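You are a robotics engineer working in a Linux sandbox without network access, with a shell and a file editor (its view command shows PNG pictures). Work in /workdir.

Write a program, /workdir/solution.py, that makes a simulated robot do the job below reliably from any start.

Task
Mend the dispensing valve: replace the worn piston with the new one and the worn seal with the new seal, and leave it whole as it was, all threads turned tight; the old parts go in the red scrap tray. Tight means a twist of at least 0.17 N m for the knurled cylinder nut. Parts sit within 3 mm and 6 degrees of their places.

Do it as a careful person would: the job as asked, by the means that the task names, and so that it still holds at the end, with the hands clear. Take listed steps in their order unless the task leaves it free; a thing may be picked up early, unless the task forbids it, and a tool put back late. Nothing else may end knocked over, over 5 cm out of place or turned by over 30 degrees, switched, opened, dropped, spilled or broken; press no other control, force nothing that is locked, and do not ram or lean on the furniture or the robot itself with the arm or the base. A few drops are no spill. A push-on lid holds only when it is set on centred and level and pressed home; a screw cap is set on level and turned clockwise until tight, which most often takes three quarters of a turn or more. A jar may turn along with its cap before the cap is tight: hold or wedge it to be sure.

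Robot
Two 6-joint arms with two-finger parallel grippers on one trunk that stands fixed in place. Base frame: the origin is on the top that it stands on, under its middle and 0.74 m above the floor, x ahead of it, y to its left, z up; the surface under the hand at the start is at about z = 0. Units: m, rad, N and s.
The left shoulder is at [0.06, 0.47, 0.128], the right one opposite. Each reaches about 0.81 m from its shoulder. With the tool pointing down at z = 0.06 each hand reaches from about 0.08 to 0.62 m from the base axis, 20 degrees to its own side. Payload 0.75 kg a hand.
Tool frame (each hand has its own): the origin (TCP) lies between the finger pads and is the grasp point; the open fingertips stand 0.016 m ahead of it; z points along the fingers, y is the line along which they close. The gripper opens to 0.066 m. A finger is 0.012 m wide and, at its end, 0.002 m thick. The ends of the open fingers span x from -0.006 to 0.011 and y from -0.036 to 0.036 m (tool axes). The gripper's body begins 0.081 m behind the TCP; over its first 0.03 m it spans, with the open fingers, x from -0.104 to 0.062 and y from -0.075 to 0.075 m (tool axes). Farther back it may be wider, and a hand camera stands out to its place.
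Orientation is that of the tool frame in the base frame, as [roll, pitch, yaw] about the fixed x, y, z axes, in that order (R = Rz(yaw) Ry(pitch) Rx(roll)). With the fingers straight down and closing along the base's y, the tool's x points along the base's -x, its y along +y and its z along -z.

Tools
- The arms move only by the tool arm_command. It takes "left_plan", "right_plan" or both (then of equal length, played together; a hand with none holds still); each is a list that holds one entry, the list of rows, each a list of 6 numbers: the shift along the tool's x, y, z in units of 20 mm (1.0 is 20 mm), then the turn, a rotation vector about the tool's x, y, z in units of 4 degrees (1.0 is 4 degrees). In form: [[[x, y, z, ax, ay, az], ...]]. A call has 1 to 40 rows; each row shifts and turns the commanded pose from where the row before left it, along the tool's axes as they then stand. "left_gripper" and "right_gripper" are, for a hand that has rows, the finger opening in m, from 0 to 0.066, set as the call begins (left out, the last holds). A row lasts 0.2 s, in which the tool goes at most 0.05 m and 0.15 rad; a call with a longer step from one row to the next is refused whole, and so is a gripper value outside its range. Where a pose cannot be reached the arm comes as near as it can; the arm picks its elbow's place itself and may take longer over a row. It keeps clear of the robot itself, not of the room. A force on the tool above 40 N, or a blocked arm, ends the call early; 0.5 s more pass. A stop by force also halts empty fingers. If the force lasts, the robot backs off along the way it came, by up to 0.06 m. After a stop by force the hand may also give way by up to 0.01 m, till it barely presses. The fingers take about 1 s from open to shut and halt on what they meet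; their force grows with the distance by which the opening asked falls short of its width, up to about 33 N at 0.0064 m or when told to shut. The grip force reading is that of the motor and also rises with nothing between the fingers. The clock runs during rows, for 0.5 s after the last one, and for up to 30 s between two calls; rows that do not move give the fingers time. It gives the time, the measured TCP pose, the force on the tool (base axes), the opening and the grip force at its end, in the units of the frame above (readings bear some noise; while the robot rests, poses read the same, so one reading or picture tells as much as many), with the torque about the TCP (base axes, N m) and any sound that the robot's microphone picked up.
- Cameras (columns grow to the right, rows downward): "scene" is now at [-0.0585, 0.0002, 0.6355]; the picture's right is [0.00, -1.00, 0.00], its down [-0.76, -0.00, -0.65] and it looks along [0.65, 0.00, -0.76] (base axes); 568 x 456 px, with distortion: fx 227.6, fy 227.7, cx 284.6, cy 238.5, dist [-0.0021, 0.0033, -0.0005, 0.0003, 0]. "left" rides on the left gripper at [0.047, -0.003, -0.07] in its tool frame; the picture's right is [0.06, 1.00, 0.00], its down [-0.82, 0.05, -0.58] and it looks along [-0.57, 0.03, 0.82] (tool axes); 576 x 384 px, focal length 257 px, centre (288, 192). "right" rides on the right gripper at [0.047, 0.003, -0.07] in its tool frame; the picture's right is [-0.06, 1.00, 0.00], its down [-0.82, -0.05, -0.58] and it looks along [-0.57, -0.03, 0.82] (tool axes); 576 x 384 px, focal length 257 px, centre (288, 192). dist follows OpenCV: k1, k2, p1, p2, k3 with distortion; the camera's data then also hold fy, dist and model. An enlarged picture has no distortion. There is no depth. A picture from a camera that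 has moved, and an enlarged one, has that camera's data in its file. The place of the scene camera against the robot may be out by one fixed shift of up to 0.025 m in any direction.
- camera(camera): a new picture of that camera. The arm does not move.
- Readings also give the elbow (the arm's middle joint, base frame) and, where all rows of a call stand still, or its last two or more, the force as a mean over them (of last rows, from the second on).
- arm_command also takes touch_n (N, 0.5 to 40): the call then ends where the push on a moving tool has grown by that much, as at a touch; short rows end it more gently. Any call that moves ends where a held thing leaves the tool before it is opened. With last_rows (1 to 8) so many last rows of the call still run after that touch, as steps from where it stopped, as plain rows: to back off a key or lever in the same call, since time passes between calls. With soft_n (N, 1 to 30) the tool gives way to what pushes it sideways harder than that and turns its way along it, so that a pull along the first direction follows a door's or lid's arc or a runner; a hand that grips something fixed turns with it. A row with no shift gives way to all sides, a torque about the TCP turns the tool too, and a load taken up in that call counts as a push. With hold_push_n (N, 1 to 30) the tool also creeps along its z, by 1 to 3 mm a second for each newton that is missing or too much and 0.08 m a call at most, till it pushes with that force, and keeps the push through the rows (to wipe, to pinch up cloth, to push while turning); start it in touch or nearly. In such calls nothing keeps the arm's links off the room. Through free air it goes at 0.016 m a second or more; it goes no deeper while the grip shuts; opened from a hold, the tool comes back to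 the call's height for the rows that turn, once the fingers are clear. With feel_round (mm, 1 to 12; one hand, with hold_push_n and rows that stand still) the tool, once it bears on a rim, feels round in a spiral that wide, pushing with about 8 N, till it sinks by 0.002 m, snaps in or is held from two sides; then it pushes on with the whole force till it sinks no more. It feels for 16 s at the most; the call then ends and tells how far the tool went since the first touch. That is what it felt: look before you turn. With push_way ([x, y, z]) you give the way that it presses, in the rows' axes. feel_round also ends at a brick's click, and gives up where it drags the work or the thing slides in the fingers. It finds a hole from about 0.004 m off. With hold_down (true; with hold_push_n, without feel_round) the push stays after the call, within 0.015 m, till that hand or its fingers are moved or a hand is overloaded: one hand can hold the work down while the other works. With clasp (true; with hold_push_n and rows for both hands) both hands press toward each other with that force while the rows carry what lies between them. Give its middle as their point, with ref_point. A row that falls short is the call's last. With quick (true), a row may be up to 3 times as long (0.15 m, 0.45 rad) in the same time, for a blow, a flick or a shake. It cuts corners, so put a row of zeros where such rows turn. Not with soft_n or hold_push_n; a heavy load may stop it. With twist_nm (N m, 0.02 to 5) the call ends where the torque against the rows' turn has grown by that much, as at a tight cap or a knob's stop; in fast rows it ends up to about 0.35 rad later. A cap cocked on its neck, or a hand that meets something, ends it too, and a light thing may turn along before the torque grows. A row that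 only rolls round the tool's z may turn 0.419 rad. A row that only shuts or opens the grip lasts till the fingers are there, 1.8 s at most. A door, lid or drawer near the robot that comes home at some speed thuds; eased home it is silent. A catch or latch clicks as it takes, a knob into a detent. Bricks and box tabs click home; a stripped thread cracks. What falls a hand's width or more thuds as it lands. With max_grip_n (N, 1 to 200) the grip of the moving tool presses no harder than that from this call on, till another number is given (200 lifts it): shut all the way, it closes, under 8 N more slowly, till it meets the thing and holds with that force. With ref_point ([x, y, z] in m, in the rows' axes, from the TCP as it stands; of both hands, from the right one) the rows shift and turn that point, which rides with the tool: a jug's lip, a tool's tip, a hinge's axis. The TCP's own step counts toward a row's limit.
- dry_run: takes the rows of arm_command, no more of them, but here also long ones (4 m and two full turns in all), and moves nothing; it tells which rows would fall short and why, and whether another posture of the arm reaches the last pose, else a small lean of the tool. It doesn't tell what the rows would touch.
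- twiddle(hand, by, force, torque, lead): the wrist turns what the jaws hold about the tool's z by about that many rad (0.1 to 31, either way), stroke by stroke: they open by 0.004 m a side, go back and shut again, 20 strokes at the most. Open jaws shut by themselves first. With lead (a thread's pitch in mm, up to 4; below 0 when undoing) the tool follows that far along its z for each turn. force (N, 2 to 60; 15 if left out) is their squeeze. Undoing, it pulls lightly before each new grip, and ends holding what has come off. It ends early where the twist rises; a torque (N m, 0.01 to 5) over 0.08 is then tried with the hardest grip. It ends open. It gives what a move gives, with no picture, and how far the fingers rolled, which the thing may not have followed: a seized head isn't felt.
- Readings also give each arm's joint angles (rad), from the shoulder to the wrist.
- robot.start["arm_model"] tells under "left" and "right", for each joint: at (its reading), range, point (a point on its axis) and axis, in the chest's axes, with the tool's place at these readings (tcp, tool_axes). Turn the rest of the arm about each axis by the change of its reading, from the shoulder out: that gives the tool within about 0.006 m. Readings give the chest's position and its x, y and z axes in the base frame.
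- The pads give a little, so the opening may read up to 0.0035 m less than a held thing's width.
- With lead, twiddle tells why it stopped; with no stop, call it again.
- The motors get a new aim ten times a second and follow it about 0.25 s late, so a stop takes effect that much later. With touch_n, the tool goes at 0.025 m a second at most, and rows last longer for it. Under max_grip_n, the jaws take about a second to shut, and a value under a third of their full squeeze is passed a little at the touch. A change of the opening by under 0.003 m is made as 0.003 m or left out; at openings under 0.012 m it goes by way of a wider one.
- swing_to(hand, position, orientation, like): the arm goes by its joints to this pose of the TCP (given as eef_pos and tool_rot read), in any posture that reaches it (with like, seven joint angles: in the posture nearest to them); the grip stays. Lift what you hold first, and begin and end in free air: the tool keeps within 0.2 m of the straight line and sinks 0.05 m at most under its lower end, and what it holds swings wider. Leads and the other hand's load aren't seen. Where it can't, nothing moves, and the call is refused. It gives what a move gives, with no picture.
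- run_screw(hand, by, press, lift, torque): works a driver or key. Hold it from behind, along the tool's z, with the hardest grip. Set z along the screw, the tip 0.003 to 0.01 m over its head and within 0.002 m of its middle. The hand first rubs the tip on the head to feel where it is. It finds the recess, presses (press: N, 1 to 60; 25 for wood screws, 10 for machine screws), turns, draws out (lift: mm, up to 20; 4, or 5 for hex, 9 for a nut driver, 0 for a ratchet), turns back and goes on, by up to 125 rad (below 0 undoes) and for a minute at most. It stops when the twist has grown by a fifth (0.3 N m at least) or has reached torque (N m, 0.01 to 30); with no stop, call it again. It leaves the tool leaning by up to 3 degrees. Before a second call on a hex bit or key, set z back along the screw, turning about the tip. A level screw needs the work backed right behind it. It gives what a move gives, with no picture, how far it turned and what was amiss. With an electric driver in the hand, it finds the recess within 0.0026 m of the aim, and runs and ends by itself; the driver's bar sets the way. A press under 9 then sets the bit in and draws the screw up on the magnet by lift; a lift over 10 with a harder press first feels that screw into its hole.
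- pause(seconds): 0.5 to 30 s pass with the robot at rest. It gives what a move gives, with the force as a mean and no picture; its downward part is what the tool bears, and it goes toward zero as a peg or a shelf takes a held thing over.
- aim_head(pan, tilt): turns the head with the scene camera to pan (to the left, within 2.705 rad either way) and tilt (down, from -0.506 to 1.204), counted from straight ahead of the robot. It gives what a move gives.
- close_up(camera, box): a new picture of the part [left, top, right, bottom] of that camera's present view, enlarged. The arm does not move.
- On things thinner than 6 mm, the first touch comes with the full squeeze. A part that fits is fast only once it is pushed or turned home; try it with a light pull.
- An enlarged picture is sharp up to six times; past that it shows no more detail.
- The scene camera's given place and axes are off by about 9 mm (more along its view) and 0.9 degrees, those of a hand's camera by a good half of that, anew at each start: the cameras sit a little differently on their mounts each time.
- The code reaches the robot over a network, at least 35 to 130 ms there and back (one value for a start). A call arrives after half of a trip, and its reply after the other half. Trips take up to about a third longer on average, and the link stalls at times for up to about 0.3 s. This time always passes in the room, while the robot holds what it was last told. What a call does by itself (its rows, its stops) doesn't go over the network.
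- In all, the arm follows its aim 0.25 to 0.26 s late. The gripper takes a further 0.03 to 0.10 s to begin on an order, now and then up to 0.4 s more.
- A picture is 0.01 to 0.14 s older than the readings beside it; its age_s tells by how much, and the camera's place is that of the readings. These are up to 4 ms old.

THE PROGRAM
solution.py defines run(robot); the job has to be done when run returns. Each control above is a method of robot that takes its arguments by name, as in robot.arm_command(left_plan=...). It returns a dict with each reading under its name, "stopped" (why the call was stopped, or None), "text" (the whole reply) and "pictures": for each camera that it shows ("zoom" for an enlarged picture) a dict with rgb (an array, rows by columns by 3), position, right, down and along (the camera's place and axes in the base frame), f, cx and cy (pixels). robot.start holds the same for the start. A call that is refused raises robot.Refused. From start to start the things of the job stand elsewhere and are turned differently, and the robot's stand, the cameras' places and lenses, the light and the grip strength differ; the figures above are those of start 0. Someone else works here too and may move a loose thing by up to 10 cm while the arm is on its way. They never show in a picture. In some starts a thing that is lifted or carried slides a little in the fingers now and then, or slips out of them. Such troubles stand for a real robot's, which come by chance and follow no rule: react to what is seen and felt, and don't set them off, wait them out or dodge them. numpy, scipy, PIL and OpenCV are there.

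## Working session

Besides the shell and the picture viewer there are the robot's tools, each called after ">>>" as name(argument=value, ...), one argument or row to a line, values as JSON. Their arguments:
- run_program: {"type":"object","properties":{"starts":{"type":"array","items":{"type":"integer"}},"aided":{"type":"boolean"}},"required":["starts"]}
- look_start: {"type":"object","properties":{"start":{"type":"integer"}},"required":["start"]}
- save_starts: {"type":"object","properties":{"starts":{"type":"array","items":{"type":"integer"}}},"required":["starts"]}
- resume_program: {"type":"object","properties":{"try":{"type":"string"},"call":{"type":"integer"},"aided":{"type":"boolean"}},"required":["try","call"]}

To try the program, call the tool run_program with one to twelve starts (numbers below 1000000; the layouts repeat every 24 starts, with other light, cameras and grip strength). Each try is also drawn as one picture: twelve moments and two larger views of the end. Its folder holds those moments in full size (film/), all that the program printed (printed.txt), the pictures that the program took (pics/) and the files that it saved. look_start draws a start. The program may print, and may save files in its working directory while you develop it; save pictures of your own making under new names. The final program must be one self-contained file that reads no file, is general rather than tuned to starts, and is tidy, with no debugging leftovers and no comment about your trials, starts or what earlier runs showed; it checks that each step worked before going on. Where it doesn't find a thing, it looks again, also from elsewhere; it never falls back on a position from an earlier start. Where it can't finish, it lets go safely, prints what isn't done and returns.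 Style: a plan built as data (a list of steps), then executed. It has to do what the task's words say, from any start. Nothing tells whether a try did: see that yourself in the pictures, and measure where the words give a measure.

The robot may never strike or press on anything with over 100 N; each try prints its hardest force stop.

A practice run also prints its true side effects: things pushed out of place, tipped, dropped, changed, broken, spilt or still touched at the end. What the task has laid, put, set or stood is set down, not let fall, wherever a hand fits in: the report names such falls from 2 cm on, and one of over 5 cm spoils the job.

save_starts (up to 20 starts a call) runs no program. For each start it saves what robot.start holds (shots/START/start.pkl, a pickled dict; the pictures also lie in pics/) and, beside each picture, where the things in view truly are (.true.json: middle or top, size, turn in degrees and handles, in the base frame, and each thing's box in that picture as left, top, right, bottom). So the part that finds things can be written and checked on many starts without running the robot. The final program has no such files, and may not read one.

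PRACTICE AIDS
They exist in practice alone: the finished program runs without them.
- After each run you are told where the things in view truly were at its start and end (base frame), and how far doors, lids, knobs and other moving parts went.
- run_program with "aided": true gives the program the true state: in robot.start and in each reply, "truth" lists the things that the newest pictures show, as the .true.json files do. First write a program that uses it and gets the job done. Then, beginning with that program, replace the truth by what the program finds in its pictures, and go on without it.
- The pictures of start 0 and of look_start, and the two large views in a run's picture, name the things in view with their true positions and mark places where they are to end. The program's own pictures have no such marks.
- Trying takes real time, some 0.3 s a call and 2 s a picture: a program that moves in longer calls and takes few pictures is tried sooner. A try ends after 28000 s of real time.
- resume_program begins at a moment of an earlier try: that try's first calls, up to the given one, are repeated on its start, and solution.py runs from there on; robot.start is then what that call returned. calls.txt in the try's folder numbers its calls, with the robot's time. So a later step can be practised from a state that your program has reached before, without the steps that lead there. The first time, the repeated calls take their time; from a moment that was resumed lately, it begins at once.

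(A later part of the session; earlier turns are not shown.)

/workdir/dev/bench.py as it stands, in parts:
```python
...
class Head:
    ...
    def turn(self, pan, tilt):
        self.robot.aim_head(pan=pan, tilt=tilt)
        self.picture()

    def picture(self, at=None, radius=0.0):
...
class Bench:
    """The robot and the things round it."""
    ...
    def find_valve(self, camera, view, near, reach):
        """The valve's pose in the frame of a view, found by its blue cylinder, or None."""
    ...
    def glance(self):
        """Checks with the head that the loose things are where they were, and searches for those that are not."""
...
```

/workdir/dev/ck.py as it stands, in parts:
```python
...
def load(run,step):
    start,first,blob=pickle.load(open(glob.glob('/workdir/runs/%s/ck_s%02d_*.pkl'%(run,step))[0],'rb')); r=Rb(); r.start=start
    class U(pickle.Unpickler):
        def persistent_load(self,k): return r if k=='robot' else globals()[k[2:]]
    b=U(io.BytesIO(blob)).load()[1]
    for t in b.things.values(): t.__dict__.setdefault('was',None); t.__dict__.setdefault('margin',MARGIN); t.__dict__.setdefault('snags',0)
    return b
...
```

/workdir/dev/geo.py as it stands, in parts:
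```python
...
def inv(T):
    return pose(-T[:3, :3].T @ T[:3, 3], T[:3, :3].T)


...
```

View /workdir/runs/053_start158/pics/008_scene.png

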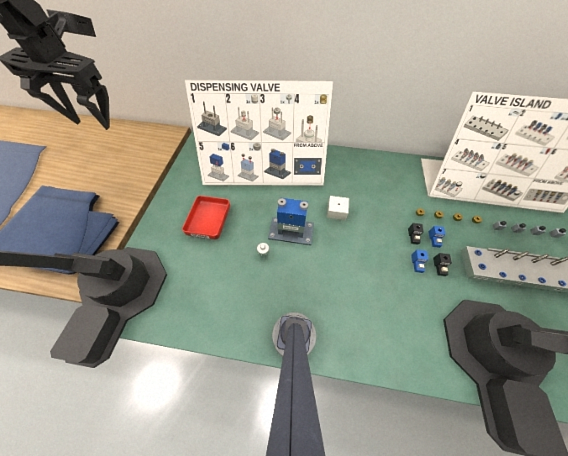

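```bash
cd /workdir; python3 - <<'E'
import json,glob,numpy as np
for s in list(range(24)):
    things={}
    for f in glob.glob('shots/%d/pics/*.true.json'%s):
        for x in json.load(open(f))['things']:
            if 'centre' in x: things.setdefault((x['name'],tuple(np.round(x['centre'],2))),x)
    if s==0: print(sorted({k[0] for k in things}))
    v=[x for k,x in things.items() if 'air cylinder' in k[0]][0]['centre']
    out=[]; other=[]
    for k,x in things.items():
        d=np.array(x['centre'])-v
        if k[0].startswith('new'): out.append('%s(%d,%d)r%d%s'%(k[0],d[0]*1000,d[1]*1000,np.hypot(*d[:2])*1000,'' if 'box' in x else ' HID'))
        elif not any(w in k[0] for w in ('nut','air cylinder','worn','spring','tray','holder')): other.append((np.hypot(*d[:2]),k[0],d))
    other.sort(key=lambda o:o[0])
    print(s,np.round(v[:2],2),' '.join(sorted(out)),'|',' '.join('%s(%d,%d)'%(o[1][:12],o[2][0]*1000,o[2][1]*1000) for o in other[:3]))
E
```

```text
['black valve coil', 'blue air cylinder', 'blue valve coil', 'knurled coil nut', 'knurled cylinder nut', 'manifold bar', 'new piston', 'new seal', 'red scrap tray', 'valve leaflet']
0 [0.3  0.05] new piston(-105,-257)r278 new seal(100,4)r100 HID | valve leafle(316,47) black valve (43,-373) blue valve c(-48,-373)
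1 [0.3  0.05] new piston(-123,-138)r184 new seal(159,-30)r161 | valve leafle(306,73) black valve (43,-373) blue valve c(-48,-373)
2 [0.25 0.15] new piston(-212,-7)r212 new seal(-88,-164)r186 | valve leafle(312,84) black valve (42,-373) blue valve c(42,-434)
3 [0.3  0.05] new piston(72,88)r113 new seal(29,-276)r277 | valve leafle(275,-64) black valve (43,-373) blue valve c(-47,-373)
4 [0.3  0.05] new piston(-70,-60)r92 new seal(-39,-145)r150 | valve leafle(299,53) black valve (43,-373) blue valve c(-48,-373)
5 [0.3  0.05] new piston(181,-157)r239 new seal(-104,40)r112 | valve leafle(250,102) black valve (43,-373) blue valve c(-48,-373)
6 [0.3  0.05] new piston(-121,-100)r156 new seal(111,3)r112 HID | valve leafle(265,-34) black valve (43,-373) blue valve c(-48,-373)
7 [0.3  0.05] new piston(-110,-24)r113 new seal(-49,-230)r236 | valve leafle(306,76) black valve (43,-373) blue valve c(-47,-373)
8 [0.25 0.1 ] new piston(-45,-101)r110 new seal(18,-110)r111 | valve leafle(280,59) black valve (42,-373) blue valve c(42,-435)
9 [0.25 0.1 ] new piston(25,-87)r90 new seal(-27,102)r105 | black valve (42,-373) blue valve c(-48,-373) blue valve c(42,-435)
10 [0.3  0.05] new piston(2,-143)r143 new seal(107,-17)r109 HID | valve leafle(294,9) black valve (43,-373) blue valve c(-48,-373)
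11 [0.25 0.05] new piston(-132,-103)r167 new seal(134,-67)r149 | valve leafle(286,119) black valve (42,-373) blue valve c(-48,-373)
12 [0.3  0.05] new piston(-65,-85)r107 new seal(19,128)r129 | black valve (43,-373) blue valve c(-48,-373) blue valve c(43,-435)
13 [0.3  0.15] new piston(-126,-157)r201 new seal(-81,-261)r273 | valve leafle(292,154) black valve (43,-373) blue valve c(-48,-373)
14 [0.3  0.05] new piston(-95,66)r115 new seal(72,2)r72 HID | valve leafle(263,140) black valve (43,-373) blue valve c(-48,-373)
15 [0.3  0.05] new piston(39,136)r141 new seal(-125,-27)r127 | valve leafle(239,158) black valve (43,-373) blue valve c(-48,-373)
16 [0.3  0.05] new piston(79,-44)r90 new seal(-128,112)r170 | valve leafle(263,133) black valve (43,-373) blue valve c(-48,-373)
17 [0.3 0.1] new piston(82,54)r98 new seal(-113,-18)r115 | black valve (43,-373) blue valve c(-48,-373) blue valve c(43,-435)
18 [0.3  0.05] new piston(184,-145)r234 new seal(43,119)r126 | valve leafle(224,136) black valve (43,-373) blue valve c(-48,-373)
19 [0.25 0.1 ] new piston(44,-223)r227 new seal(28,-144)r146 | black valve (42,-373) blue valve c(-48,-373) blue valve c(42,-435)
20 [0.3  0.05] new piston(-35,140)r144 new seal(-159,12)r160 | valve leafle(309,160) black valve (43,-373) blue valve c(-48,-373)
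21 [0.3  0.05] new piston(31,-199)r201 new seal(113,67)r132 | valve leafle(299,131) black valve (43,-373) blue valve c(-48,-373)
22 [0.3 0.1] new piston(31,-143)r146 new seal(27,-191)r192 | black valve (43,-373) blue valve c(-48,-373) blue valve c(43,-435)
23 [0.25 0.1 ] new piston(-75,-176)r191 new seal(-99,-24)r101 | black valve (42,-373) blue valve c(-48,-373) blue valve c(42,-435)
```

```bash
cd /workdir/dev; cat dbg.py; ls *.py | tr '\n' ' '; cat ../runs/053_start158/pics/018_zoom.json; cat t40.py t41.py t42.py
```

```text
import pickle, time, io, base64, zlib, traceback
np.set_printoptions(precision=2,suppress=True,linewidth=220)
_log=[]
class Recorder:
    def __init__(self, robot, start=None, first=0):
        self._r=robot; self.Refused=robot.Refused; self.start=start or robot.start; self.calls=[]; self.first=first
        self.calls.append(('start',{},self._plain(self.start),0))
    def _plain(self,r,pics=True):
        d={k:v for k,v in r.items() if k!='pictures'}
        d['pictures']={k:{a:p[a] for a in p.keys()} for k,p in r.get('pictures',{}).items()} if pics else {}
        return d
    def __getattr__(self,name):
        def call(**kw):
            t=time.time(); r=getattr(self._r,name)(**kw)
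            self.calls.append((name,kw,self._plain(r,False),time.time()-t)); return r
        return call
    def number(self): return self.first+len(self.calls)-1
    def save(self): pickle.dump(self.calls,open('calls.pkl','wb'))
def log(*a):
    with open('log.txt','a') as f: print(*a,file=f,end='' if False else '\n')
def draw(view, things, others=(), scale=1, spacing=4):
    im=cv2.resize(view.rgb[:,:,::-1],None,fx=scale,fy=scale,interpolation=cv2.INTER_CUBIC)
    for i,(shape,T) in enumerate(things):
        p,w=view.outline(shape,T,[t for j,t in enumerate(things) if j!=i]+list(others),spacing)
        for u in view.project(apply(T,p)):
            u=(u+0.5)*scale-0.5
            cv2.circle(im,(int(round(u[0]*16)),int(round(u[1]*16))),10,(0,0,255) if i%2==0 else (255,0,255),-1,cv2.LINE_AA,4)
    return im
def _name(s):
    for k,v in globals().items():
        if v is s: return k
        if isinstance(v,Kind) and v.shape is s: return k+'.shape'
    return 'fingers_shape(%.4f)'%(2*abs(s.corners[0][0][1]))
def keep(tag,view,things=(),others=(),**extra):
    _log.append(dict(tag=tag,rgb=cv2.imencode('.png',view.rgb)[1],mat=view.mat,f=view.f,centre=view.centre,T=view.T,poses=[T for _,T in things],others=[(_name(s),T) for s,T in others],**extra)); log('      [d%03d]'%len(_log))
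    cv2.imwrite('d%03d_%s.jpg'%(len(_log),tag),draw(view,things,others),[cv2.IMWRITE_JPEG_QUALITY,92])
def dump(): pickle.dump(_log,open('views.pkl','wb'))
class _P(pickle.Pickler):
    def persistent_id(self,o):
        if isinstance(o,Recorder): return 'robot'
        if isinstance(o,Shape):
            for k,v in globals().items():
                if v is o: return 'g:'+k
        if isinstance(o,(type,Kind)) or callable(o):
            for k,v in globals().items():
                if v is o and (isinstance(o,Kind) or getattr(o,'__module__','').startswith('<run') or getattr(o,'__module__','')=='__main__'): return 'g:'+k
        return None
def checkpoint(robot,name,obj):
    b=io.BytesIO(); h=obj[1].head; w=h.whole
    if w is not None: h.whole=dict(w,rgb=np.asarray(w['rgb'])*0)
    _P(b).dump(obj); h.whole=w
    pickle.dump((robot.calls[0][2],robot.number(),b.getvalue()),open('ck_%s_%d.pkl'%(name,robot.number()),'wb'))
def restore(robot,text):
    start,first,blob=pickle.loads(zlib.decompress(base64.b64decode(text)))
    robot=Recorder(robot,start,first)
    class U(pickle.Unpickler):
        def persistent_load(self,k): return robot if k=='robot' else globals()[k[2:]]
    return robot,U(io.BytesIO(blob)).load()

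STOP=99; PREP=None
def _get(self): return dict(self.__dict__,rgb=cv2.imencode('.jpg',self.rgb,[cv2.IMWRITE_JPEG_QUALITY,95])[1].tobytes(),smooth=None,backdrop=None)
def _set(self,d):
    self.__dict__.update(d); self.rgb=cv2.imdecode(np.frombuffer(d['rgb'],np.uint8),1); self.smooth=cv2.GaussianBlur(self.rgb.astype(np.float32),(0,0),0.8)
View.__getstate__=_get; View.__setstate__=_set
DROP={}; CHANCE={}; _dropped=set(); _step=[0]; _rng=np.random.default_rng()
_route=route
def route(bench,arm,goal):
    # practice only: lets a carried thing fall part way along its route
    path=_route(bench,arm,goal); held=bench.held_by(arm)
    if held and (held.name,_step[0]) not in _dropped:
        _dropped.add((held.name,_step[0]))
        if _rng.random()<CHANCE.get(_step[0],0): DROP[held.name]=[_rng.uniform(*{6:(0.45,0.9),13:(0.1,0.55)}.get(_step[0],(0.1,0.9)))]
    if held and DROP.get(held.name):
        share=DROP[held.name].pop(0)
        if share is not None:
            k=max(1,int(len(path)*share)); arm.follow(path[:k]); log('  !! INDUCED DROP',held.name,held.middle*1000,'tilt %.0f'%np.degrees(angle(held.pose[:3,2],EZ)))
            arm.grip(min(arm.width+0.008,0.066)); arm.grip(0); raise Trouble('induced')
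    return path
TROUBLES=99
class Halt(Exception): pass
def _troubled(self):
    self.troubles=self.__dict__.get('troubles',0)+1
    if self.troubles>=TROUBLES: raise Halt('too many troubles')
Recorder.troubled=_troubled
def run(robot):
    if STATE:
        now=robot.start
        robot,(k0,bench)=restore(robot,STATE[min(STATE,key=lambda t:abs(t-robot.start.get('clock',0)))])
        k0=k0+2*(k0>2) if isinstance(k0,int) else [w for w,_,_ in PLAN].index(k0)
        for a in bench.arms: a.__dict__.setdefault('in_step',True)
        for t in bench.things.values():
            t.__dict__.setdefault('was',None); t.__dict__.setdefault('margin',MARGIN); t.__dict__.setdefault('planned',None); t.__dict__.setdefault('snags',0)
            if t.kind is NUT: t.entry=Bench(robot).things[t.name].entry
        bench.head.__dict__.setdefault('backdrop',None)
        if PREP: PREP(bench,now)
    else: robot=Recorder(robot); k0,bench=0,Bench(robot)
    try:
        for k,(words,action,name) in enumerate(PLAN):
            if k0<=k<STOP:
                _step[0]=k; log('==',k,words,'call',robot.number(),'t %.0f'%bench.left.last['clock'])
                if not carry_out(bench,action,name):
                    print('NOT DONE',words); log('NOT DONE'); carry_out(bench,stand_back,None); break
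                if k+1<len(PLAN): checkpoint(robot,'s%02d'%(k+1),(PLAN[k+1][0],bench))
    except Exception:
        e=traceback.format_exc(); log('HALT' if 'Halt: too' in e else e); print(e.strip().split('\n')[-1][-100:])
    finally: dump(); robot.save()
arm.py bench.py build.py bundle.py calls.py ck.py dbg.py dims.py drops.py e1.py e2.py e3.py e4.py e5.py e6.py e7.py ed.py exp.py find.py gauge.py geo.py gfit.py job.py kin.py mkexp.py mkgauge.py mkprep.py model.py plan.py plot.py prep.py rec.py see.py stop.py t1.py t10.py t11.py t12.py t13.py t14.py t15.py t16.py t17.py t18.py t19.py t2.py t20.py t21.py t22.py t23.py t24.py t25.py t26.py t27.py t28.py t29.py t3.py t30.py t31.py t32.py t33.py t34.py t35.py t36.py t37.py t38.py t39.py t4.py t40.py t41.py t42.py t4b.py t5.py t6.py t7.py t8.py t9.py vis.py x1.py x2.py {"position": [-0.0756, 0.0126, 0.6186], "right": [0.148, -0.989, 0.0], "down": [-0.8578, -0.1284, -0.4977], "along": [0.4922, 0.0737, -0.8674], "f": 1375.8, "cx": -496.1, "cy": 294.8, "age_s": 0.088}import builtins,re,sys,time
builtins.log=lambda *a:0; builtins.keep=lambda *a,**k:0
from dims import *
from bench import *
K=[TRAY,HOLDER,PISTON,SEAL]
for run,n,k,true in (('042_start137',124,PISTON,(.175,-.039)),('042_start136',309,NUT,(-.027,-.048)),('042_start136',494,NUT,(-.027,-.048)),('041_start132',88,SPRING,(.171,.055))):
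    A=load(run); g=A.tags.index('glance'); ref=A[g]; g2=A.tags.index('glance',g+1)
    then=[(x.shape,T) for x,T in zip(K,A[g2].info['poses'])]
    v=A[n-1]; j=n+(n==309)*13
    while A.tags[j]!='seek': j+=1
    known=[(eval(s),T) for s,T in A[j].info['others']]
    for bd in (None,(ref,then)):
        v.backdrop=bd
        c=candidates(v,k,known,np.array([0,-.03,0]),.37,0.0)[:5]
        print(run[4:],n,bd is not None,np.round(c[:,:2]*1000).tolist())
        for m in [n-1]+[i for i in range(n,min(n+45,len(A))) if A.tags[i]=='seek' and np.allclose(A.raw[i]['T'][:3,3],v.T[:3,3],atol=2e-3)]:
            w=A[m]; w.backdrop=bd; p=np.r_[true,min(k.anchor[2],.025)+.0065*on_plate(true)]
            if m>=n and not w.inside(w.project(p),60): continue
            s,T=identify(w,k,known,p+[.003,-.003,0],.0065*on_plate(true),.0003)
            print('    d%d %.2f'%(m+1,s),'' if T is None else (apply(T,k.anchor)*1000,'tilt %.0f head %.0f'%(np.degrees(angle(T[:3,2],EZ)),np.degrees(np.arctan2(T[1,2],T[0,2])))))
            if m>=n: break
from ck import *
import time
b=load('042_start136',14); th=b.things['right nut']; k=th.kind
print(th.middle*1000, th.T[:3,2])
for x,y in ((-27,-48),(-27,48),(27,-48),(27,48),(0,52),(0,-52),(-35,0),(35,0),(-50,0),(50,0),(0,0),(-20,0)):
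    o=''
    for tilt,head in ((0,0),(180,0),(90,0),(90,90)):
        th.T=k.lying(np.array([x,y,6.5*on_plate([x*MM,y*MM])])*MM,np.radians(tilt),np.radians(head)); th.margin=0.0013
        cloud=b.cloud(th); g=k.grasps()+k.end_grasps()
        o+=' %3d/%d:'%(tilt,head)+''.join(a.side[0] if picks(a,th,th.T,g,cloud,0.5) else '-' for a in b.arms)
    print((x,y),o,flush=True)
from ck import *
import time
b=load('042_start136',14); th=b.things['right nut']; k=th.kind
for x,y in ((-27,-48),(-27,48),(27,-48),(27,48),(0,52),(0,-52),(-35,0),(35,0),(-50,0),(50,0),(0,0),(-20,0),(0,-77),(0,77),(20,20)):
    th.T=k.lying(np.array([x,y,6.5*on_plate([x*MM,y*MM])])*MM,0,0); t=time.time(); r=shove(b,th)
    print((x,y),'%.1fs'%(time.time()-t),r and (r[0].side,r[2]*1000,r[1][:3,2]),flush=True)
```

```bash
cd /workdir/dev; cat see.py; cat ../runs/053_start157/printed.txt
```

```text
from geo import *
# ---------------------------------------------------------------- shapes and pictures

class Shape:
    """A rigid thing as its visible edges and the convex solids that hide what is behind (sizes in mm)."""

    def __init__(self):
        self.lines, self.rings, self.walls, self.solids, self.corners = [], [], [], [], []

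    def line(self, a, b):
        self.lines.append((np.array(a) * MM, np.array(b) * MM))
        return self

    def ring(self, r, z, at=(0, 0)):
        self.rings.append((np.array([at[0], at[1], z]) * MM, r * MM))
        return self

    def solid(self, corners, grow=-0.15):
        planes = np.unique(ConvexHull(np.array(corners) * MM).equations.round(7), axis=0)
        self.solids.append(planes - [0, 0, 0, grow * MM])
        self.corners.append(np.array(corners) * MM)
        return self

    def box(self, x, y, z, edges="xyz", levels=(0, 1)):
        self.solid([(a, b, c) for a in x for b in y for c in z])
        for i in (0, 1):
            for j in (0, 1):
                if "x" in edges and j in levels:
                    self.line((x[0], y[i], z[j]), (x[1], y[i], z[j]))
                if "y" in edges and j in levels:
                    self.line((x[i], y[0], z[j]), (x[i], y[1], z[j]))
                if "z" in edges:
                    self.line((x[i], y[j], z[0]), (x[i], y[j], z[1]))
        return self

    def drum(self, r, z, at=(0, 0), rings=(0, 1), wall=True):
        turn = np.linspace(0, 2 * np.pi, 20, endpoint=False)
        self.solid([(at[0] + r * np.cos(t), at[1] + r * np.sin(t), h) for t in turn for h in z], -0.05)
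        for i in rings:
            self.ring(r, z[i], at)
        if wall:
            self.walls.append((np.array(at) * MM, r * MM, z[0] * MM, z[1] * MM))
        return self

    @cached_property
    def middle(self):
        return np.mean([end for ends in self.lines for end in ends] + [centre for centre, _ in self.rings], axis=0)

    @cached_property
    def skin(self):
        """Points all over the surface, about 4 mm apart."""
        points = []
        for corners in self.corners:
            for a, b, c in corners[ConvexHull(corners).simplices]:
                n = int(np.linalg.norm([b - a, c - a], axis=1).max() / 0.003) + 1
                u, v = np.array(np.triu_indices(n + 1)) / n
                points.append(a + np.outer(u, b - a) + np.outer(1 - v, c - a))
        points = np.vstack(points)
        return points[np.unique(np.floor(points / 0.004), axis=0, return_index=True)[1]]

    def bottom(self, T):
        """The height of the lowest point at a pose."""
        return apply(T, np.vstack(self.corners))[:, 2].min()

    def distance(self, points):
        """How far the nearest of the points is from the solids, at the least; below 0 inside."""
        return min((points @ planes[:, :3].T + planes[:, 3]).max(1).min(initial=1) for planes in self.solids)

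    def samples(self, eye, spacing):
        """Points along the edges as seen from eye, with the edges' directions."""
        lines, points, ways = list(self.lines), [], []
        for at, r, z0, z1 in self.walls:
            way = eye[:2] - at
            for side in (-1, 1) if np.linalg.norm(way) > 1.5 * r else ():
                t = np.arctan2(way[1], way[0]) + side * np.arccos(r / np.linalg.norm(way))
                foot = at + r * np.array([np.cos(t), np.sin(t)])
                lines.append((np.r_[foot, z0], np.r_[foot, z1]))
        for a, b in lines:
            n = max(2, int(np.linalg.norm(b - a) / spacing))
            points.append(a + np.outer((np.arange(n) + 0.5) / n, b - a))
            ways.append(np.tile(unit(b - a), (n, 1)))
        for centre, r in self.rings:
            t = np.linspace(0, 2 * np.pi, max(12, int(2 * np.pi * r / spacing)), endpoint=False)
            points.append(centre + r * np.c_[np.cos(t), np.sin(t), 0 * t])
            ways.append(np.c_[-np.sin(t), np.cos(t), 0 * t])
        return np.vstack(points), np.vstack(ways)

    def hides(self, eye, points):
        hidden = np.zeros(len(points), bool)
        for planes in self.solids:
            outside = planes[:, :3] @ eye + planes[:, 3]
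            rate = (points - eye) @ planes[:, :3].T
            t = -outside / np.where(np.abs(rate) < 1e-12, 1e-12, rate)
            enter = np.where(rate < 0, t, 0).max(1)
            leave = np.where(rate >= 0, t, 1).min(1)
            hidden |= np.minimum(leave, 1) > np.maximum(enter, 0)
        return hidden


class Coil(Shape):
    """A spring, taken as a tube of wire rings; only its outline against other things counts."""

    def __init__(self, r, wire, height):
        super().__init__()
        self.drum(r + wire, (0, height))
        z, t = (a.ravel() for a in np.meshgrid(np.linspace(2.3, height - 2.3, 11), np.arange(96) * np.pi / 48, indexing="ij"))
        self.core, self.wire = np.c_[r * np.cos(t), r * np.sin(t), z] * MM, wire * MM
        self.ways = np.c_[-np.sin(t), np.cos(t), 0 * t]

    def samples(self, eye, spacing):
        out = unit(np.cross(self.ways, self.core - eye)) * self.wire
        return np.vstack([self.core + out, self.core - out]), np.vstack([self.ways, self.ways])

    def hides(self, eye, points):
        along = unit(points - eye) @ (self.core - eye).T
        return np.any(np.sum((self.core - eye) ** 2, 1) - along ** 2 < (0.97 * self.wire) ** 2, axis=1)


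def tints(rgb):
    """Red and blue against green, which light and shade leave much the same."""
    logs = np.log(rgb + 10.0)
    return logs[..., [0, 2]] - logs[..., [1]]


def mat_tint(picture):
    found = tints(cv2.blur(np.asarray(picture["rgb"]), (5, 5))).reshape(-1, 2)
    green = found[(found[:, 0] < -0.13) & (found[:, 1] < -0.02)]
    return np.median(green, axis=0) if len(green) > 500 else np.array([-0.24, -0.11])


class View:
    """A picture with its pinhole camera; T is the camera's pose, mat the tint that this camera gives the mat.

    A backdrop is an earlier view from the same pose, with the loose things that it showed.
    """

    def __init__(self, picture, T=None, mat=None, backdrop=None):
        self.rgb, self.mat, self.backdrop = np.asarray(picture["rgb"]), mat, backdrop
        self.f, self.centre = picture["f"], np.array([picture["cx"], picture["cy"]]) - 0.5
        axes = Rotation.from_matrix(np.c_[picture["right"], picture["down"], picture["along"]])
        self.T = pose(picture["position"], axes.as_matrix()) if T is None else T
        self.size = np.array(self.rgb.shape[1::-1])
        self.smooth = cv2.GaussianBlur(self.rgb.astype(np.float32), (0, 0), 0.8)

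    def project(self, points, T=None):
        local = apply(inv(self.T if T is None else T), points)
        return self.centre + self.f * local[..., :2] / np.maximum(local[..., 2:], 1e-3)

    def ray(self, pixel):
        flat = (np.asarray(pixel, float) - self.centre) / self.f
        return unit(np.concatenate([flat, np.ones_like(flat[..., :1])], -1) @ self.T[:3, :3].T)

    def at_height(self, pixel, z):
        way = self.ray(pixel)
        return self.T[:3, 3] + way * (z - self.T[2, 3]) / way[..., 2:]

    def box(self, at, radius, zoom=6):
        """The part of this picture that shows a ball of the radius round a point."""
        half = self.f * radius / np.linalg.norm(at - self.T[:3, 3]) * self.size / self.size[1]
        half = np.clip(half, self.size / 2 / zoom, self.size / 2)
        middle = np.clip(self.project(at), half, self.size - half)
        return np.rint(np.r_[middle - half, middle + half]).astype(int).tolist()

    def inside(self, pixels, margin=3):
        return np.all((pixels > margin) & (pixels < self.size - 1 - margin), axis=-1)

    def colours(self, pixels):
        flat = pixels.reshape(len(pixels), -1, 2).astype(np.float32)
        found = cv2.remap(self.smooth, flat, None, cv2.INTER_LINEAR, borderMode=cv2.BORDER_REPLICATE)
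        return found.reshape(pixels.shape[:-1] + (3,))

    def outline(self, shape, T, others=(), spacing=5):
        """The edge points of a shape that are in sight: points and directions, in its own axes."""
        eye = apply(inv(T), self.T[:3, 3])
        points, ways = shape.samples(eye, spacing * np.linalg.norm(eye - shape.middle) / self.f)
        placed = apply(T, points)
        keep = self.inside(self.project(placed)) & ((placed - self.T[:3, 3]) @ self.T[:3, 2] > 0.02)
        keep &= np.abs(np.sum(unit(points - eye) * ways, 1)) < 0.97
        for thing, where in [(shape, T), *others]:
            back = inv(where)
            keep[keep] = ~thing.hides(apply(back, self.T[:3, 3]), apply(back, placed[keep]))
        return points[keep], ways[keep]

    def normals(self, points, ways):
        pixels = self.project(points)
        along = unit(self.project(points + 1e-4 * ways) - pixels)
        return pixels, along[:, ::-1] * [1, -1]

    def slopes(self, pixels, normals, reach):
        """The colour's rate of change across each edge, at half-pixel steps out to the reach."""
        steps = np.arange(-reach - 1, reach + 1.1, 0.5)
        across = pixels[:, None] + steps[:, None] * normals[:, None]
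        along = (normals[:, ::-1] * [1, -1])[:, None]
        profile = sum(self.colours(across + k * along) for k in (-1.5, 0, 1.5)) / 3
        return steps[1:-1], np.linalg.norm(profile[:, 2:] - profile[:, :-2], axis=-1)

    def edges(self, pixels, normals, reach):
        """The offset of the likeliest edge along each normal, and a weight that is 0 where there is none."""
        steps, slope = self.slopes(pixels, normals, reach)
        before, here, after = slope[:, :-2], slope[:, 1:-1], slope[:, 2:]
        peak = (here >= before) & (here > after) & (here > 4)
        worth = peak * np.sqrt(np.minimum(here, 60)) * np.exp(-(steps[1:-1] / reach) ** 2)
        rows, best = np.arange(len(pixels)), worth.argmax(1)
        a, b, c = before[rows, best], here[rows, best], after[rows, best]
        offset = steps[1:-1][best] + 0.25 * (a - c) / np.minimum(a - 2 * b + c, -1e-6)
        found = worth[rows, best] > 0
        return np.where(found, offset, 0), found * np.minimum(b / 20, 1)

    def best_shift(self, pixels, normals, reach):
        """The shift in the picture, within the reach, that lays the most edge points on edges that run their way."""
        scale = min(1.0, 16 / reach)
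        small = cv2.GaussianBlur(cv2.resize(self.smooth, None, fx=scale, fy=scale, interpolation=cv2.INTER_AREA), (0, 0), 0.6)
        gx, gy = (cv2.Sobel(small, cv2.CV_32F, *order) / 8 for order in ((1, 0), (0, 1)))
        xx, xy, yy = (gx * gx).sum(2), (gx * gy).sum(2), (gy * gy).sum(2)
        r = int(np.ceil(reach * scale))
        norm = xx + yy + 25
        fields = np.pad(np.stack([(xx - yy) / norm, 2 * xy / norm]), ((0, 0), (r + 1, r + 1), (r + 1, r + 1)))
        total = np.zeros((2 * r + 1, 2 * r + 1))
        for (u, v), (a, b) in zip(np.rint((pixels + 0.5) * scale + 0.5).astype(int), normals):
            patch = fields[:, v:v + 2 * r + 1, u:u + 2 * r + 1]
            total += np.maximum(patch[0] * (a * a - b * b) + patch[1] * 2 * a * b, 0) ** 2
        row, column = np.unravel_index(total.argmax(), total.shape)
        return np.array([column - r, row - r]) / scale, total.max() / len(pixels)


class Match:
    """How well a fit came out: the share of edge points found, their number, and the information on its numbers."""

    def __init__(self, numbers, share, count, information):
        self.numbers, self.share, self.count, self.information = numbers, share, count, information


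def fit(sights, spread, reaches, search=0):
    """Adjusts some numbers, from zero, until modelled edges lie on those in the pictures.

    Each sight is (view, shape, place, screens): place(numbers) is the shape's pose in the frame of the view, and
    screens are (shape, pose) of what may hide it. Spread is how far each number may be out. Reaches and the first,
    rough search are lengths at the thing.
    """
    prior = np.diag(1 / np.asarray(spread, float) ** 2)
    x, steps = np.zeros(len(prior)), np.eye(len(prior)) * 1e-6
    for stage, reach in enumerate([search] * bool(search) + list(reaches)):
        targets = []
        for view, shape, place, screens in sights:
            T = place(x)
            points, ways = view.outline(shape, T, screens)
            if len(points) < 4:
                continue
            pixels, normals = view.normals(apply(T, points), ways @ T[:3, :3].T)
            scale = view.f / np.linalg.norm(apply(T, points.mean(0)) - view.T[:3, 3])
            span = max(reach * scale, 1.5)
            if search and stage == 0:
                shift = view.best_shift(pixels, normals, span)[0]
                offsets, weights = normals @ shift, np.full(len(points), 0.3)
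            else:
                offsets, weights = view.edges(pixels, normals, span)
            targets.append((view, place, points, pixels + offsets[:, None] * normals, normals, weights, span, scale))
        if not targets:
            return Match(x, 0.0, 0, 0 * prior)

        def misses(numbers):
            return np.concatenate([np.sum((view.project(apply(place(numbers), points)) - goal) * normals, 1)
                                   for view, place, points, goal, normals, *_ in targets])

        weights, spans, scales = (np.concatenate([np.broadcast_to(t[k], len(t[2])) for t in targets]) for k in (5, 6, 7))
        miss = misses(x)
        J = np.stack([misses(x + step) - miss for step in steps], 1) / 1e-6
        for _ in range(5):
            trust = weights / (1 + (4 * miss / spans) ** 2) / np.maximum(spans / 2, 1) ** 2
            information = J.T @ (trust[:, None] * J)
            x = x - np.linalg.solve(information + prior, J.T @ (trust * miss) + prior @ x)
            miss = misses(x)
    found = (weights > 0) & (np.abs(miss) < np.maximum(0.7, 0.25 * MM * scales))
    return Match(x, found.mean(), len(miss), information)


def register(view, things, screens=(), search=0, spread=(0.004, 0.03), reaches=(2.5, 1.5, 1, 0.6, 0.4)):
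    """Moves the view's camera to where the things, which stand at known poses, fit its picture."""
    start = view.T

    def sight(k):
        shape, T = things[k]
        return view, shape, lambda x: start @ inv(nudged(start, x)) @ T, [*things[:k], *things[k + 1:], *screens]

    match = fit([sight(k) for k in range(len(things))], np.repeat(spread, 3), np.array(reaches) * MM, search)
    view.T = nudged(start, match.numbers)
    return match
Trouble: the left arm was stopped: stopped in row 7 (left hand): the held thing left the tool; the commanded pose is now the measured one.
Trouble: the left arm was stopped: stopped in row 7 (left hand): the held thing left the tool; the commanded pose is now the measured one.
The right nut bears a twist of 0.29 N m.
The left nut bears a twist of 0.31 N m.
The valve is mended.
```

```bash
cd /workdir/dev; cat > t43.py <<'E'
import builtins,sys,json,glob,cv2,pickle,numpy as np
np.set_printoptions(precision=0,suppress=True,linewidth=200)
def _log(*a):
    if 'seek' in str(a[0]): print(*a)
builtins.log=_log; builtins.keep=lambda *a,**k:0
from bench import *
def pic(f):
    d=json.load(open(f[:-3]+'json')); d['rgb']=cv2.imread(f)[:,:,::-1].copy(); return d
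class Fake:
    def __init__(s,run):
        s.files=[f for f in sorted(glob.glob('../runs/%s/pics/*.png'%run)) if 'scene' in f or 'zoom' in f]
        s.start=pickle.load(open('../shots/0/start.pkl','rb')); s.start['pictures']['scene']=pic(s.files.pop(0))
    def camera(s,camera): return {'pictures':{'scene':pic(s.files.pop(0))}}
    def close_up(s,camera,box): return {'pictures':{'zoom':pic(s.files.pop(0))}}
    def aim_head(s,**k): pass
for run in sys.argv[1:]:
    print(run)
    r=Fake(run); b=Bench(r)
    for a in b.arms: a.body=lambda:[]
    b.head.turn(0,0)
    v=b.find_valve(b.head,b.head.picture(),np.array([.3,.05,0]),.3); b.head.fix=inv(v)
    b.glance()
E
python3 t43.py 053_start158 053_start154 045_start144 045_start150 2>&1 | tail -50
```

```text
053_start158
   seek tray [  0. 270.  14.] sure 0.85
   seek holder [ 102. -138.   19.] sure 0.90
   seek new piston [-85.  69.  25.] sure 0.67
   seek new seal [  34. -370.   11.] sure 0.47
   seek new seal [-206.  326.   11.] sure 0.21
   seek new seal [-20.   8.  11.] sure 0.16
   seek new seal [  72. -378.   11.] sure 0.39
   seek new seal [-290.  -10.   11.] sure 0.00
053_start154
   seek tray [  0. 270.  14.] sure 0.88
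   seek holder [ 102. -138.   19.] sure 0.88
   seek new piston [  16. -147.   25.] sure 0.47
   seek new piston [-211.  325.   25.] sure 0.17
   seek new piston [355. 242.  25.] sure 0.22
   seek new piston [ 352. -211.   25.] sure 0.26
   seek new piston [  27. -366.   25.] sure 0.27
   seek new seal [-206.  326.   11.] sure 0.24
   seek new seal [  34. -372.   11.] sure 0.38
   seek new seal [350. 248.  11.] sure 0.21
   seek new seal [-250.  324.   11.] sure 0.00
   seek new seal [-252.  324.   11.] sure 0.00
045_start144
   seek tray [  0. 259.  14.] sure 0.98
   seek holder [ 102. -138.   19.] sure 0.92
   seek new piston [-211.  325.   25.] sure 0.14
   seek new piston [-120. -257.   25.] sure 0.59
   seek new piston [355. 279.  25.] sure 0.15
   seek new piston [  27. -366.   25.] sure 0.27
   seek new piston [ 355. -163.   25.] sure 0.20
   seek new seal [-206.  326.   11.] sure 0.20
   seek new seal [  32. -370.   11.] sure 0.45
   seek new seal [-252.  324.   11.] sure 0.00
   seek new seal [-6. 54. 11.] sure 0.20
   seek new seal [348. 284.  11.] sure 0.20
045_start150
   seek tray [  0. 270.  14.] sure 0.88
   seek holder [-282.  -48.   19.] sure 0.60
   seek new piston [-211.  325.   25.] sure 0.13
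   seek new piston [-293.  -11.   25.] sure 0.26
   seek new piston [-131.  -89.   25.] sure 0.66
   seek new seal [-296.  -10.   11.] sure 0.37
   seek new seal [-206.  326.   11.] sure 0.20
   seek new seal [-270.  324.   11.] sure 0.20
   seek new seal [-284.  -92.   11.] sure 0.41
   seek new seal [-20.   8.  11.] sure 0.04
```

```bash
cd /workdir/dev; cat arm.py; grep -n swing_to ../runs/053_start157/calls.txt | tr '\n' ' '
```

```text
from kin import *
from find import *
class Trouble(Exception):
    """Something did not go as it should."""


MOUNTS = {side: pose([0.0472, -0.0029 * s, -0.07], Rotation.from_matrix(np.c_[
    [0.0594 * s, 0.9982, 0], [-0.8167, 0.0486 * s, -0.5749], [-0.5739, 0.0348 * s, 0.8182]]).as_matrix())
    for side, s in (("left", 1), ("right", -1))}
STIFFNESS = np.array([45, 265, 260, 78, 37, 10.4])
SAG = np.array([0, -11, -4, 0, 0, 0]) * 0.001
FRICTION = np.array([3, 17, 10, 2, 5, 3]) * 0.001
HOME = np.array([0, -0.35, 1.6, 0, 1.89, 0])


class Arm:
    """One arm: where its tool truly is in the valve's frame, and moves that allow for its soft, sticky joints.

    Errors holds the offsets of the six joints, three sags, the valve's shift and turn, and what is left over near the
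    present posture. Band holds, for each joint, the middle and the half width of the lag at which it stays put.
    """

    def __init__(self, robot, side):
        self.robot, self.side, self.chain = robot, side, Chain(robot.start, side)
        self.mount, self.mat = MOUNTS[side], mat_tint(robot.start["pictures"][side])
        self.valve, self.errors, self.calibrated = np.eye(4), np.zeros(18), False
        self.doubt = np.diag(np.r_[[0.025] * 6, [0.012] * 3, 0.02, 0.02, 0.03, [0.0007] * 3, [0.003] * 3] ** 2)
        self.band = np.c_[SAG, FRICTION]
        self.band_doubt = np.array([np.diag([0.005, 0.3 * half]) ** 2 for half in FRICTION])
        self.read(robot.start)
        self.seen_at, self.command, self.in_step = self.q, None, False

    def read(self, reply):
        self.width, self.torque = reply[self.side + "_width"], reply[self.side + "_ft_torque"][2]
        self.q = self.blend(np.array(reply[self.side + "_joint angles"])[JOINTS], read_pose(reply, self.side))
        self.last = {k: reply.get(k) for k in ("clock", self.side + "_ft_force", self.side + "_ft_torque", self.side + "_gripper_force", "sound", "stopped")}  #dev
        if reply.get("sound") or reply.get("stopped"): log("   !!", reply["text"][:300].replace("\n", " | "))  #dev

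    def blend(self, q, T):
        """The joint angles that agree best with a reading of the joints and a reading of the pose."""
        here, J = self.chain.forward(q)
        weight = 1 / np.repeat([0.0001, 0.001], 3) ** 2
        return q + np.linalg.solve(J.T @ (weight[:, None] * J) + np.eye(6) / 0.001 ** 2, J.T @ (weight * gap(here, T)))

    def bent(self, q, errors):
        """The true joint angles: the read ones with their offsets and their sag under the arm's weight."""
        T, J = self.chain.forward(q)
        lever = (J[2] + 0.1 * np.cross(J[3:].T, -T[:3, 2])[:, 2]) / 0.3
        return q + errors[:6] + np.r_[0, errors[6], errors[7], errors[8], errors[8], 0] * lever

    def frame(self, errors):
        """The robot's base in the valve's frame."""
        return inv(nudged(self.valve, np.r_[errors[9:11], 0, 0, 0, errors[11]]))

    def tool_at(self, q, errors):
        return nudged(self.frame(errors) @ self.chain.forward(self.bent(q, errors))[0], errors[12:])

    @property
    def tool(self):
        return self.tool_at(self.q, self.errors)

    @property
    def base(self):
        return self.frame(self.errors)

    @property
    def fingers(self):
        return fingers_shape(round(self.width, 4)), self.tool

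    def body(self):
        """The solids of the whole arm with their poses."""
        bones = apply(self.base, self.chain.bones(self.q))
        links = [(LINK, pose(a, swing(EZ, b - a))) for a, b in zip(bones, bones[1:])]
        return [self.fingers, (HAND, self.tool), *links]

    def angles(self, goal, q=None):
        """The joint readings, next to q or in the usual posture, at which the tool truly has this pose; or None."""
        goal = inv(self.base) @ nudged(goal, -self.errors[12:])
        true = self.chain.solve(goal, self.chain.guess(goal) if q is None else self.bent(q, self.errors))
        if true is None:
            return None
        q = true - self.errors[:6]
        return q + true - self.bent(q, self.errors)

    def picture(self, at=None, radius=0.0):
        """A view from the hand camera, enlarged round a point if one is given."""
        if at is None:
            picture = self.robot.camera(camera=self.side)["pictures"][self.side]
        else:
            whole = View(self.robot.start["pictures"][self.side], self.tool @ self.mount)
            picture = self.robot.close_up(camera=self.side, box=whole.box(at, radius))["pictures"]["zoom"]
        view = View(picture, mat=self.mat)
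        self.q = self.blend(self.q, view.T @ inv(MOUNTS[self.side]))
        view.T = self.tool @ self.mount
        return view

    def learn(self, camera, information):
        """Takes in a measurement of where the hand camera is."""
        travel = np.abs(self.q - self.seen_at).max()
        kept = np.r_[np.ones(12), np.full(6, np.exp(-travel / 0.25) * 0.95)]
        fresh = np.r_[np.zeros(12), [0.0007] * 3, [0.003] * 3] ** 2 * (1 - kept ** 2)
        before, doubt = self.errors * kept, self.doubt * np.outer(kept, kept) + np.diag(fresh)
        noise = np.linalg.inv(information + np.eye(6)) * 0.7 ** 2 + np.diag(np.repeat([0.0001, 0.001], 3) ** 2)
        errors = before
        for _ in range(3):
            here = self.tool_at(self.q, errors) @ self.mount
            H = np.stack([gap(here, self.tool_at(self.q, errors + step) @ self.mount) for step in np.eye(18) * 1e-6], 1) / 1e-6
            gain = doubt @ H.T @ np.linalg.inv(H @ doubt @ H.T + noise)
            errors = before + gain @ (gap(here, camera) + H @ (errors - before))
        self.errors, self.doubt, self.seen_at = errors, (np.eye(18) - gain @ H) @ doubt, self.q

    def find_mount(self):
        """Measures how the camera sits on the hand, from the fingers' edges at two openings."""
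        sights, start = [], self.mount
        for width, radius in ((0.018, 0.024), (0.044, 0.036)):
            self.grip(width)
            view = self.picture(apply(self.tool, [0, 0, 0.004]), radius)
            view.T = start
            sights.append((view, finger_edges(self.width), lambda x: start @ inv(nudged(start, x)), ()))
        match = fit(sights, [0.005] * 3 + [0.008] * 3, np.array([3, 2, 1.2, 0.6, 0.3, 0.2]) * MM, search=0.012)
        log("  mount", self.side, "share %.2f" % match.share, match.count, match.numbers * 1000)  #dev
        if match.share > 0.6:
            self.mount = nudged(start, match.numbers)
        return match.share > 0.6

    def send(self, rows, **options):
        """Plays rows; a stop leaves the commanded pose unknown."""
        for k in range(0, len(rows), 40):
            reply = self.robot.arm_command(**{self.side + "_plan": [rows[k:k + 40]]}, **options)
            self.read(reply)
            if reply["stopped"]:
                self.in_step = False
                raise Trouble("the %s arm was stopped: %s" % (self.side, reply["stopped"]))

    def synchronise(self):
        """Makes the commanded pose known exactly, by a swing to where the tool is."""
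        q = self.q + SAG
        self.command, self.band[:, 0], self.in_step = self.chain.forward(q)[0], SAG, True
        self.band_doubt[:, 0, 0] += 0.003 ** 2
        self.read(self.robot.swing_to(hand=self.side, position=self.command[:3, 3].tolist(), like=np.insert(q, 2, 0).tolist(),
                                      orientation=Rotation.from_matrix(self.command[:3, :3]).as_euler("xyz").tolist()))

    def play(self, commands, **options):
        """Takes the commanded pose through those of these joint angles."""
        rows = []
        for q in commands:
            whole = gap(self.command, self.chain.forward(q)[0])
            parts = int(max(np.linalg.norm(whole[:3]) / 0.048, np.linalg.norm(whole[3:]) / 0.145)) + 1
            for _ in range(parts):
                after = nudged(self.command, whole / parts)
                step = inv(self.command) @ after
                rows.append(np.r_[step[:3, 3] / 0.02, np.degrees(rotvec(step)) / 4].tolist())
                self.command = after
        self.send(rows, **options)

    def between(self, a, b, pace):
        """Joint angles on the straight way from a to b, a row's travel apart."""
        J = self.chain.forward((a + b) / 2)[1]
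        parts = int(max(np.linalg.norm(J[:3] @ (b - a)) / pace, np.abs(b - a).max() / 0.13, np.linalg.norm(J[3:] @ (b - a)) / 0.13)) + 1
        return list(a + np.outer(np.arange(1, parts + 1) / parts, b - a))

    def follow(self, path, force=None, free=True):
        """Goes through joint angles, each joint led by as much as its friction takes.

        With force, the tool then presses that hard for a moment. Only a free move teaches the joints' dead bands, or
        shows that the robot has left its commanded pose elsewhere.
        """
        if not self.in_step:
            self.synchronise()
        path = np.array([self.q, *path])
        path = np.vstack([path[:-1], path[-2] + np.outer([0.7, 1], path[-1] - path[-2])])
        bias, half = self.band.T
        commands, way, mark = [], np.zeros(6), path[0]
        for before, q in zip(path, path[1:]):
            going = np.abs(q - mark) > 0.0003
            way, mark = np.where(going, np.sign(q - mark), way), np.where(going, q, mark)
            if not commands:
                commands.append(before + bias + 0.9 * way * half)
            commands.append(q + bias + way * half)
        lead = commands[-1]
        if force is None:
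            commands += [lead, lead, path[-1] + bias + 0.3 * way * half]
        else:
            extra = self.levers(np.zeros(3)).T @ force / STIFFNESS
            commands += [lead + extra * share for share in (0, 0, 0.2, 0.4, 0.6, 0.8, 1, 1, 1, 1, 0.8, 0.6, 0.4, 0.2, 0)]
        self.play(commands)
        if free and force is None:
            self.in_step = bool(np.all(np.abs(path[-1] - self.q) < 0.015 + 1.5 * half))
            if not self.in_step: log("   !! out of step", (path[-1] - self.q) * 1000, self.band[:, 0] * 1000)  #dev
            self.learn_bands(lead - self.q, way * self.in_step, path)

    def learn_bands(self, lag, way, path):
        self.band_doubt[:, 0, 0] += (0.0005 + 0.01 * min(np.abs(path[-1] - path[0])[:5].max(), 0.5)) ** 2
        self.band_doubt[:, 1, 1] += 0.0002 ** 2
        for j in np.flatnonzero(way):
            H = np.array([1, way[j]])
            turned = (self.q[j] - (path[:, j].min() if way[j] > 0 else path[:, j].max())) * way[j]
            surprise = lag[j] - H @ self.band[j]
            if abs(surprise) < 0.03 and (turned > 0.0015 or surprise * way[j] > 0):
                gain = self.band_doubt[j] @ H / (H @ self.band_doubt[j] @ H + 0.0008 ** 2)
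                self.band[j] += gain * surprise
                self.band_doubt[j] -= np.outer(gain, H @ self.band_doubt[j])

    def move(self, goal, pace=0.01, **options):
        """Goes to a pose along a straight line."""
        T, path = self.tool, [self.q]
        whole = gap(T, goal)
        parts = int(max(np.linalg.norm(whole[:3]) / pace, np.linalg.norm(whole[3:]) / min(0.13, 6 * pace))) + 1
        for k in range(1, parts + 1):
            path.append(self.angles(nudged(T, whole * k / parts), path[-1]))
            if path[-1] is None or np.abs(path[-1] - path[-2]).max() > 0.6:
                raise Trouble("the %s arm cannot reach there" % self.side)
        self.follow(path[1:], **options)
        log("    move t %.0f miss" % self.last["clock"], gap(goal, self.tool) * 1000, "w %.4f" % self.width, "F", self.last[self.side + "_ft_force"])  #dev

    def settle(self, goal, within):
        """Moves until the tool is this near to the goal, or after some tries nearly so."""
        for slack in (1, 1.25, 1.6, 2, 2.5):
            miss = gap(self.tool, goal)
            if np.linalg.norm(miss[:3]) < within * slack and np.linalg.norm(miss[3:]) < 0.012 * slack:
                return
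            self.move(goal, pace=np.clip(np.linalg.norm(miss[:3]) / 4, 0.003, 0.01))
        if np.linalg.norm(gap(self.tool, goal)[:3]) > 0.004:
            self.in_step = False
            raise Trouble("the %s hand does not settle" % self.side)

    @property
    def aim(self):
        """The joint angles of the commanded pose."""
        return self.chain.solve(self.command, self.q)

    @property
    def twist(self):
        """The torque against a clockwise turn of the upright tool, less the wrist's friction: as read, and by the lag."""
        middle, half = self.band[5]
        return (self.torque + STIFFNESS[5] * (self.q[5] + middle - self.aim[5])) / 2 - STIFFNESS[5] * half

    def levers(self, point):
        """How fast each joint moves a point of the tool."""
        T, J = self.chain.forward(self.q)
        return self.base[:3, :3] @ (J[:3] + np.cross(J[3:].T, T[:3, :3] @ point).T)

    def trim(self, point, target, within=0.0004, tries=8):
        """Pulses two joints until the shoulder alone would lower a point of the tool onto the target."""
        boost, last = np.zeros(2), np.zeros(2)
        for attempt in range(tries + 1):
            J, miss = self.levers(point), target - apply(self.tool, point)
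            flatten = np.c_[np.eye(2), -J[:2, 1] / J[2, 1]]
            J, miss = flatten @ J, flatten @ miss
            if np.linalg.norm(miss) < within or attempt == tries:
                log("    trimmed in", attempt, miss * 1000)  #dev
                return
            pair = max([[3, 4], [0, 4], [3, 2], [0, 2]], key=lambda pair: min(np.linalg.svd(J[:, pair])[1][-1], 0.1))
            turn = np.linalg.solve(J[:, pair], miss)
            turn *= np.abs(turn) * np.linalg.norm(J[:, pair], axis=0) > 0.45 * within
            boost = np.where(turn * last > 0.5 * last ** 2, boost + 0.002, 0 * boost)
            rest, pulse, last = self.aim, self.aim, turn
            rest[pair] = np.where(turn != 0, (self.q + self.band[:, 0])[pair] + turn, rest[pair])
            pulse[pair] = rest[pair] + np.sign(turn) * (self.band[pair, 1] + boost) + 0.5 * turn
            self.play([pulse, pulse, rest])

    def sink(self, point, depth):
        """Lowers a point of the tool with the shoulder alone, while friction holds the other joints."""
        start, turn = self.aim, -depth / self.levers(point)[2, 1]
        edge = self.q[1] + self.band[1, 0] + np.sign(turn) * self.band[1, 1]
        shares = np.r_[np.linspace(0, 1, int(abs(depth) / 0.002) + 2), 1]
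        self.play([np.r_[start[0], edge + share * turn, start[2:]] for share in shares])

    def grip(self, width):
        """Sets the fingers while the arm rests."""
        if not self.in_step:
            self.synchronise()
        rows = 4 + int(abs(width - self.width) > 0.04) * 2
        self.play([self.q + self.band[:, 0]] * rows, **{self.side + "_gripper": float(width)})

    def roll(self, to, pace=0.4, sink=0.0):
        """Commands the wrist to an angle, which rises anticlockwise as seen from behind, and the tool on along its z."""
        turn = to - self.aim[5]
        rows = int(abs(turn) / pace) + 1
        self.command = spun(self.command, -turn) @ pose(EZ * sink)
        self.send([[0, 0, sink / 0.02, 0, 0, 0]] * bool(sink) + [[0, 0, 0, 0, 0, -np.degrees(turn / rows) / 4]] * rows + [[0] * 6])
1:1 1.1 s swing_to 14:14 11.3 s swing_to 23:23 25.2 s swing_to 98:98 162.7 s swing_to 255:255 445.4 s swing_to 342:342 604.5 s swing_to 357:357 640.5 s swing_to 
```

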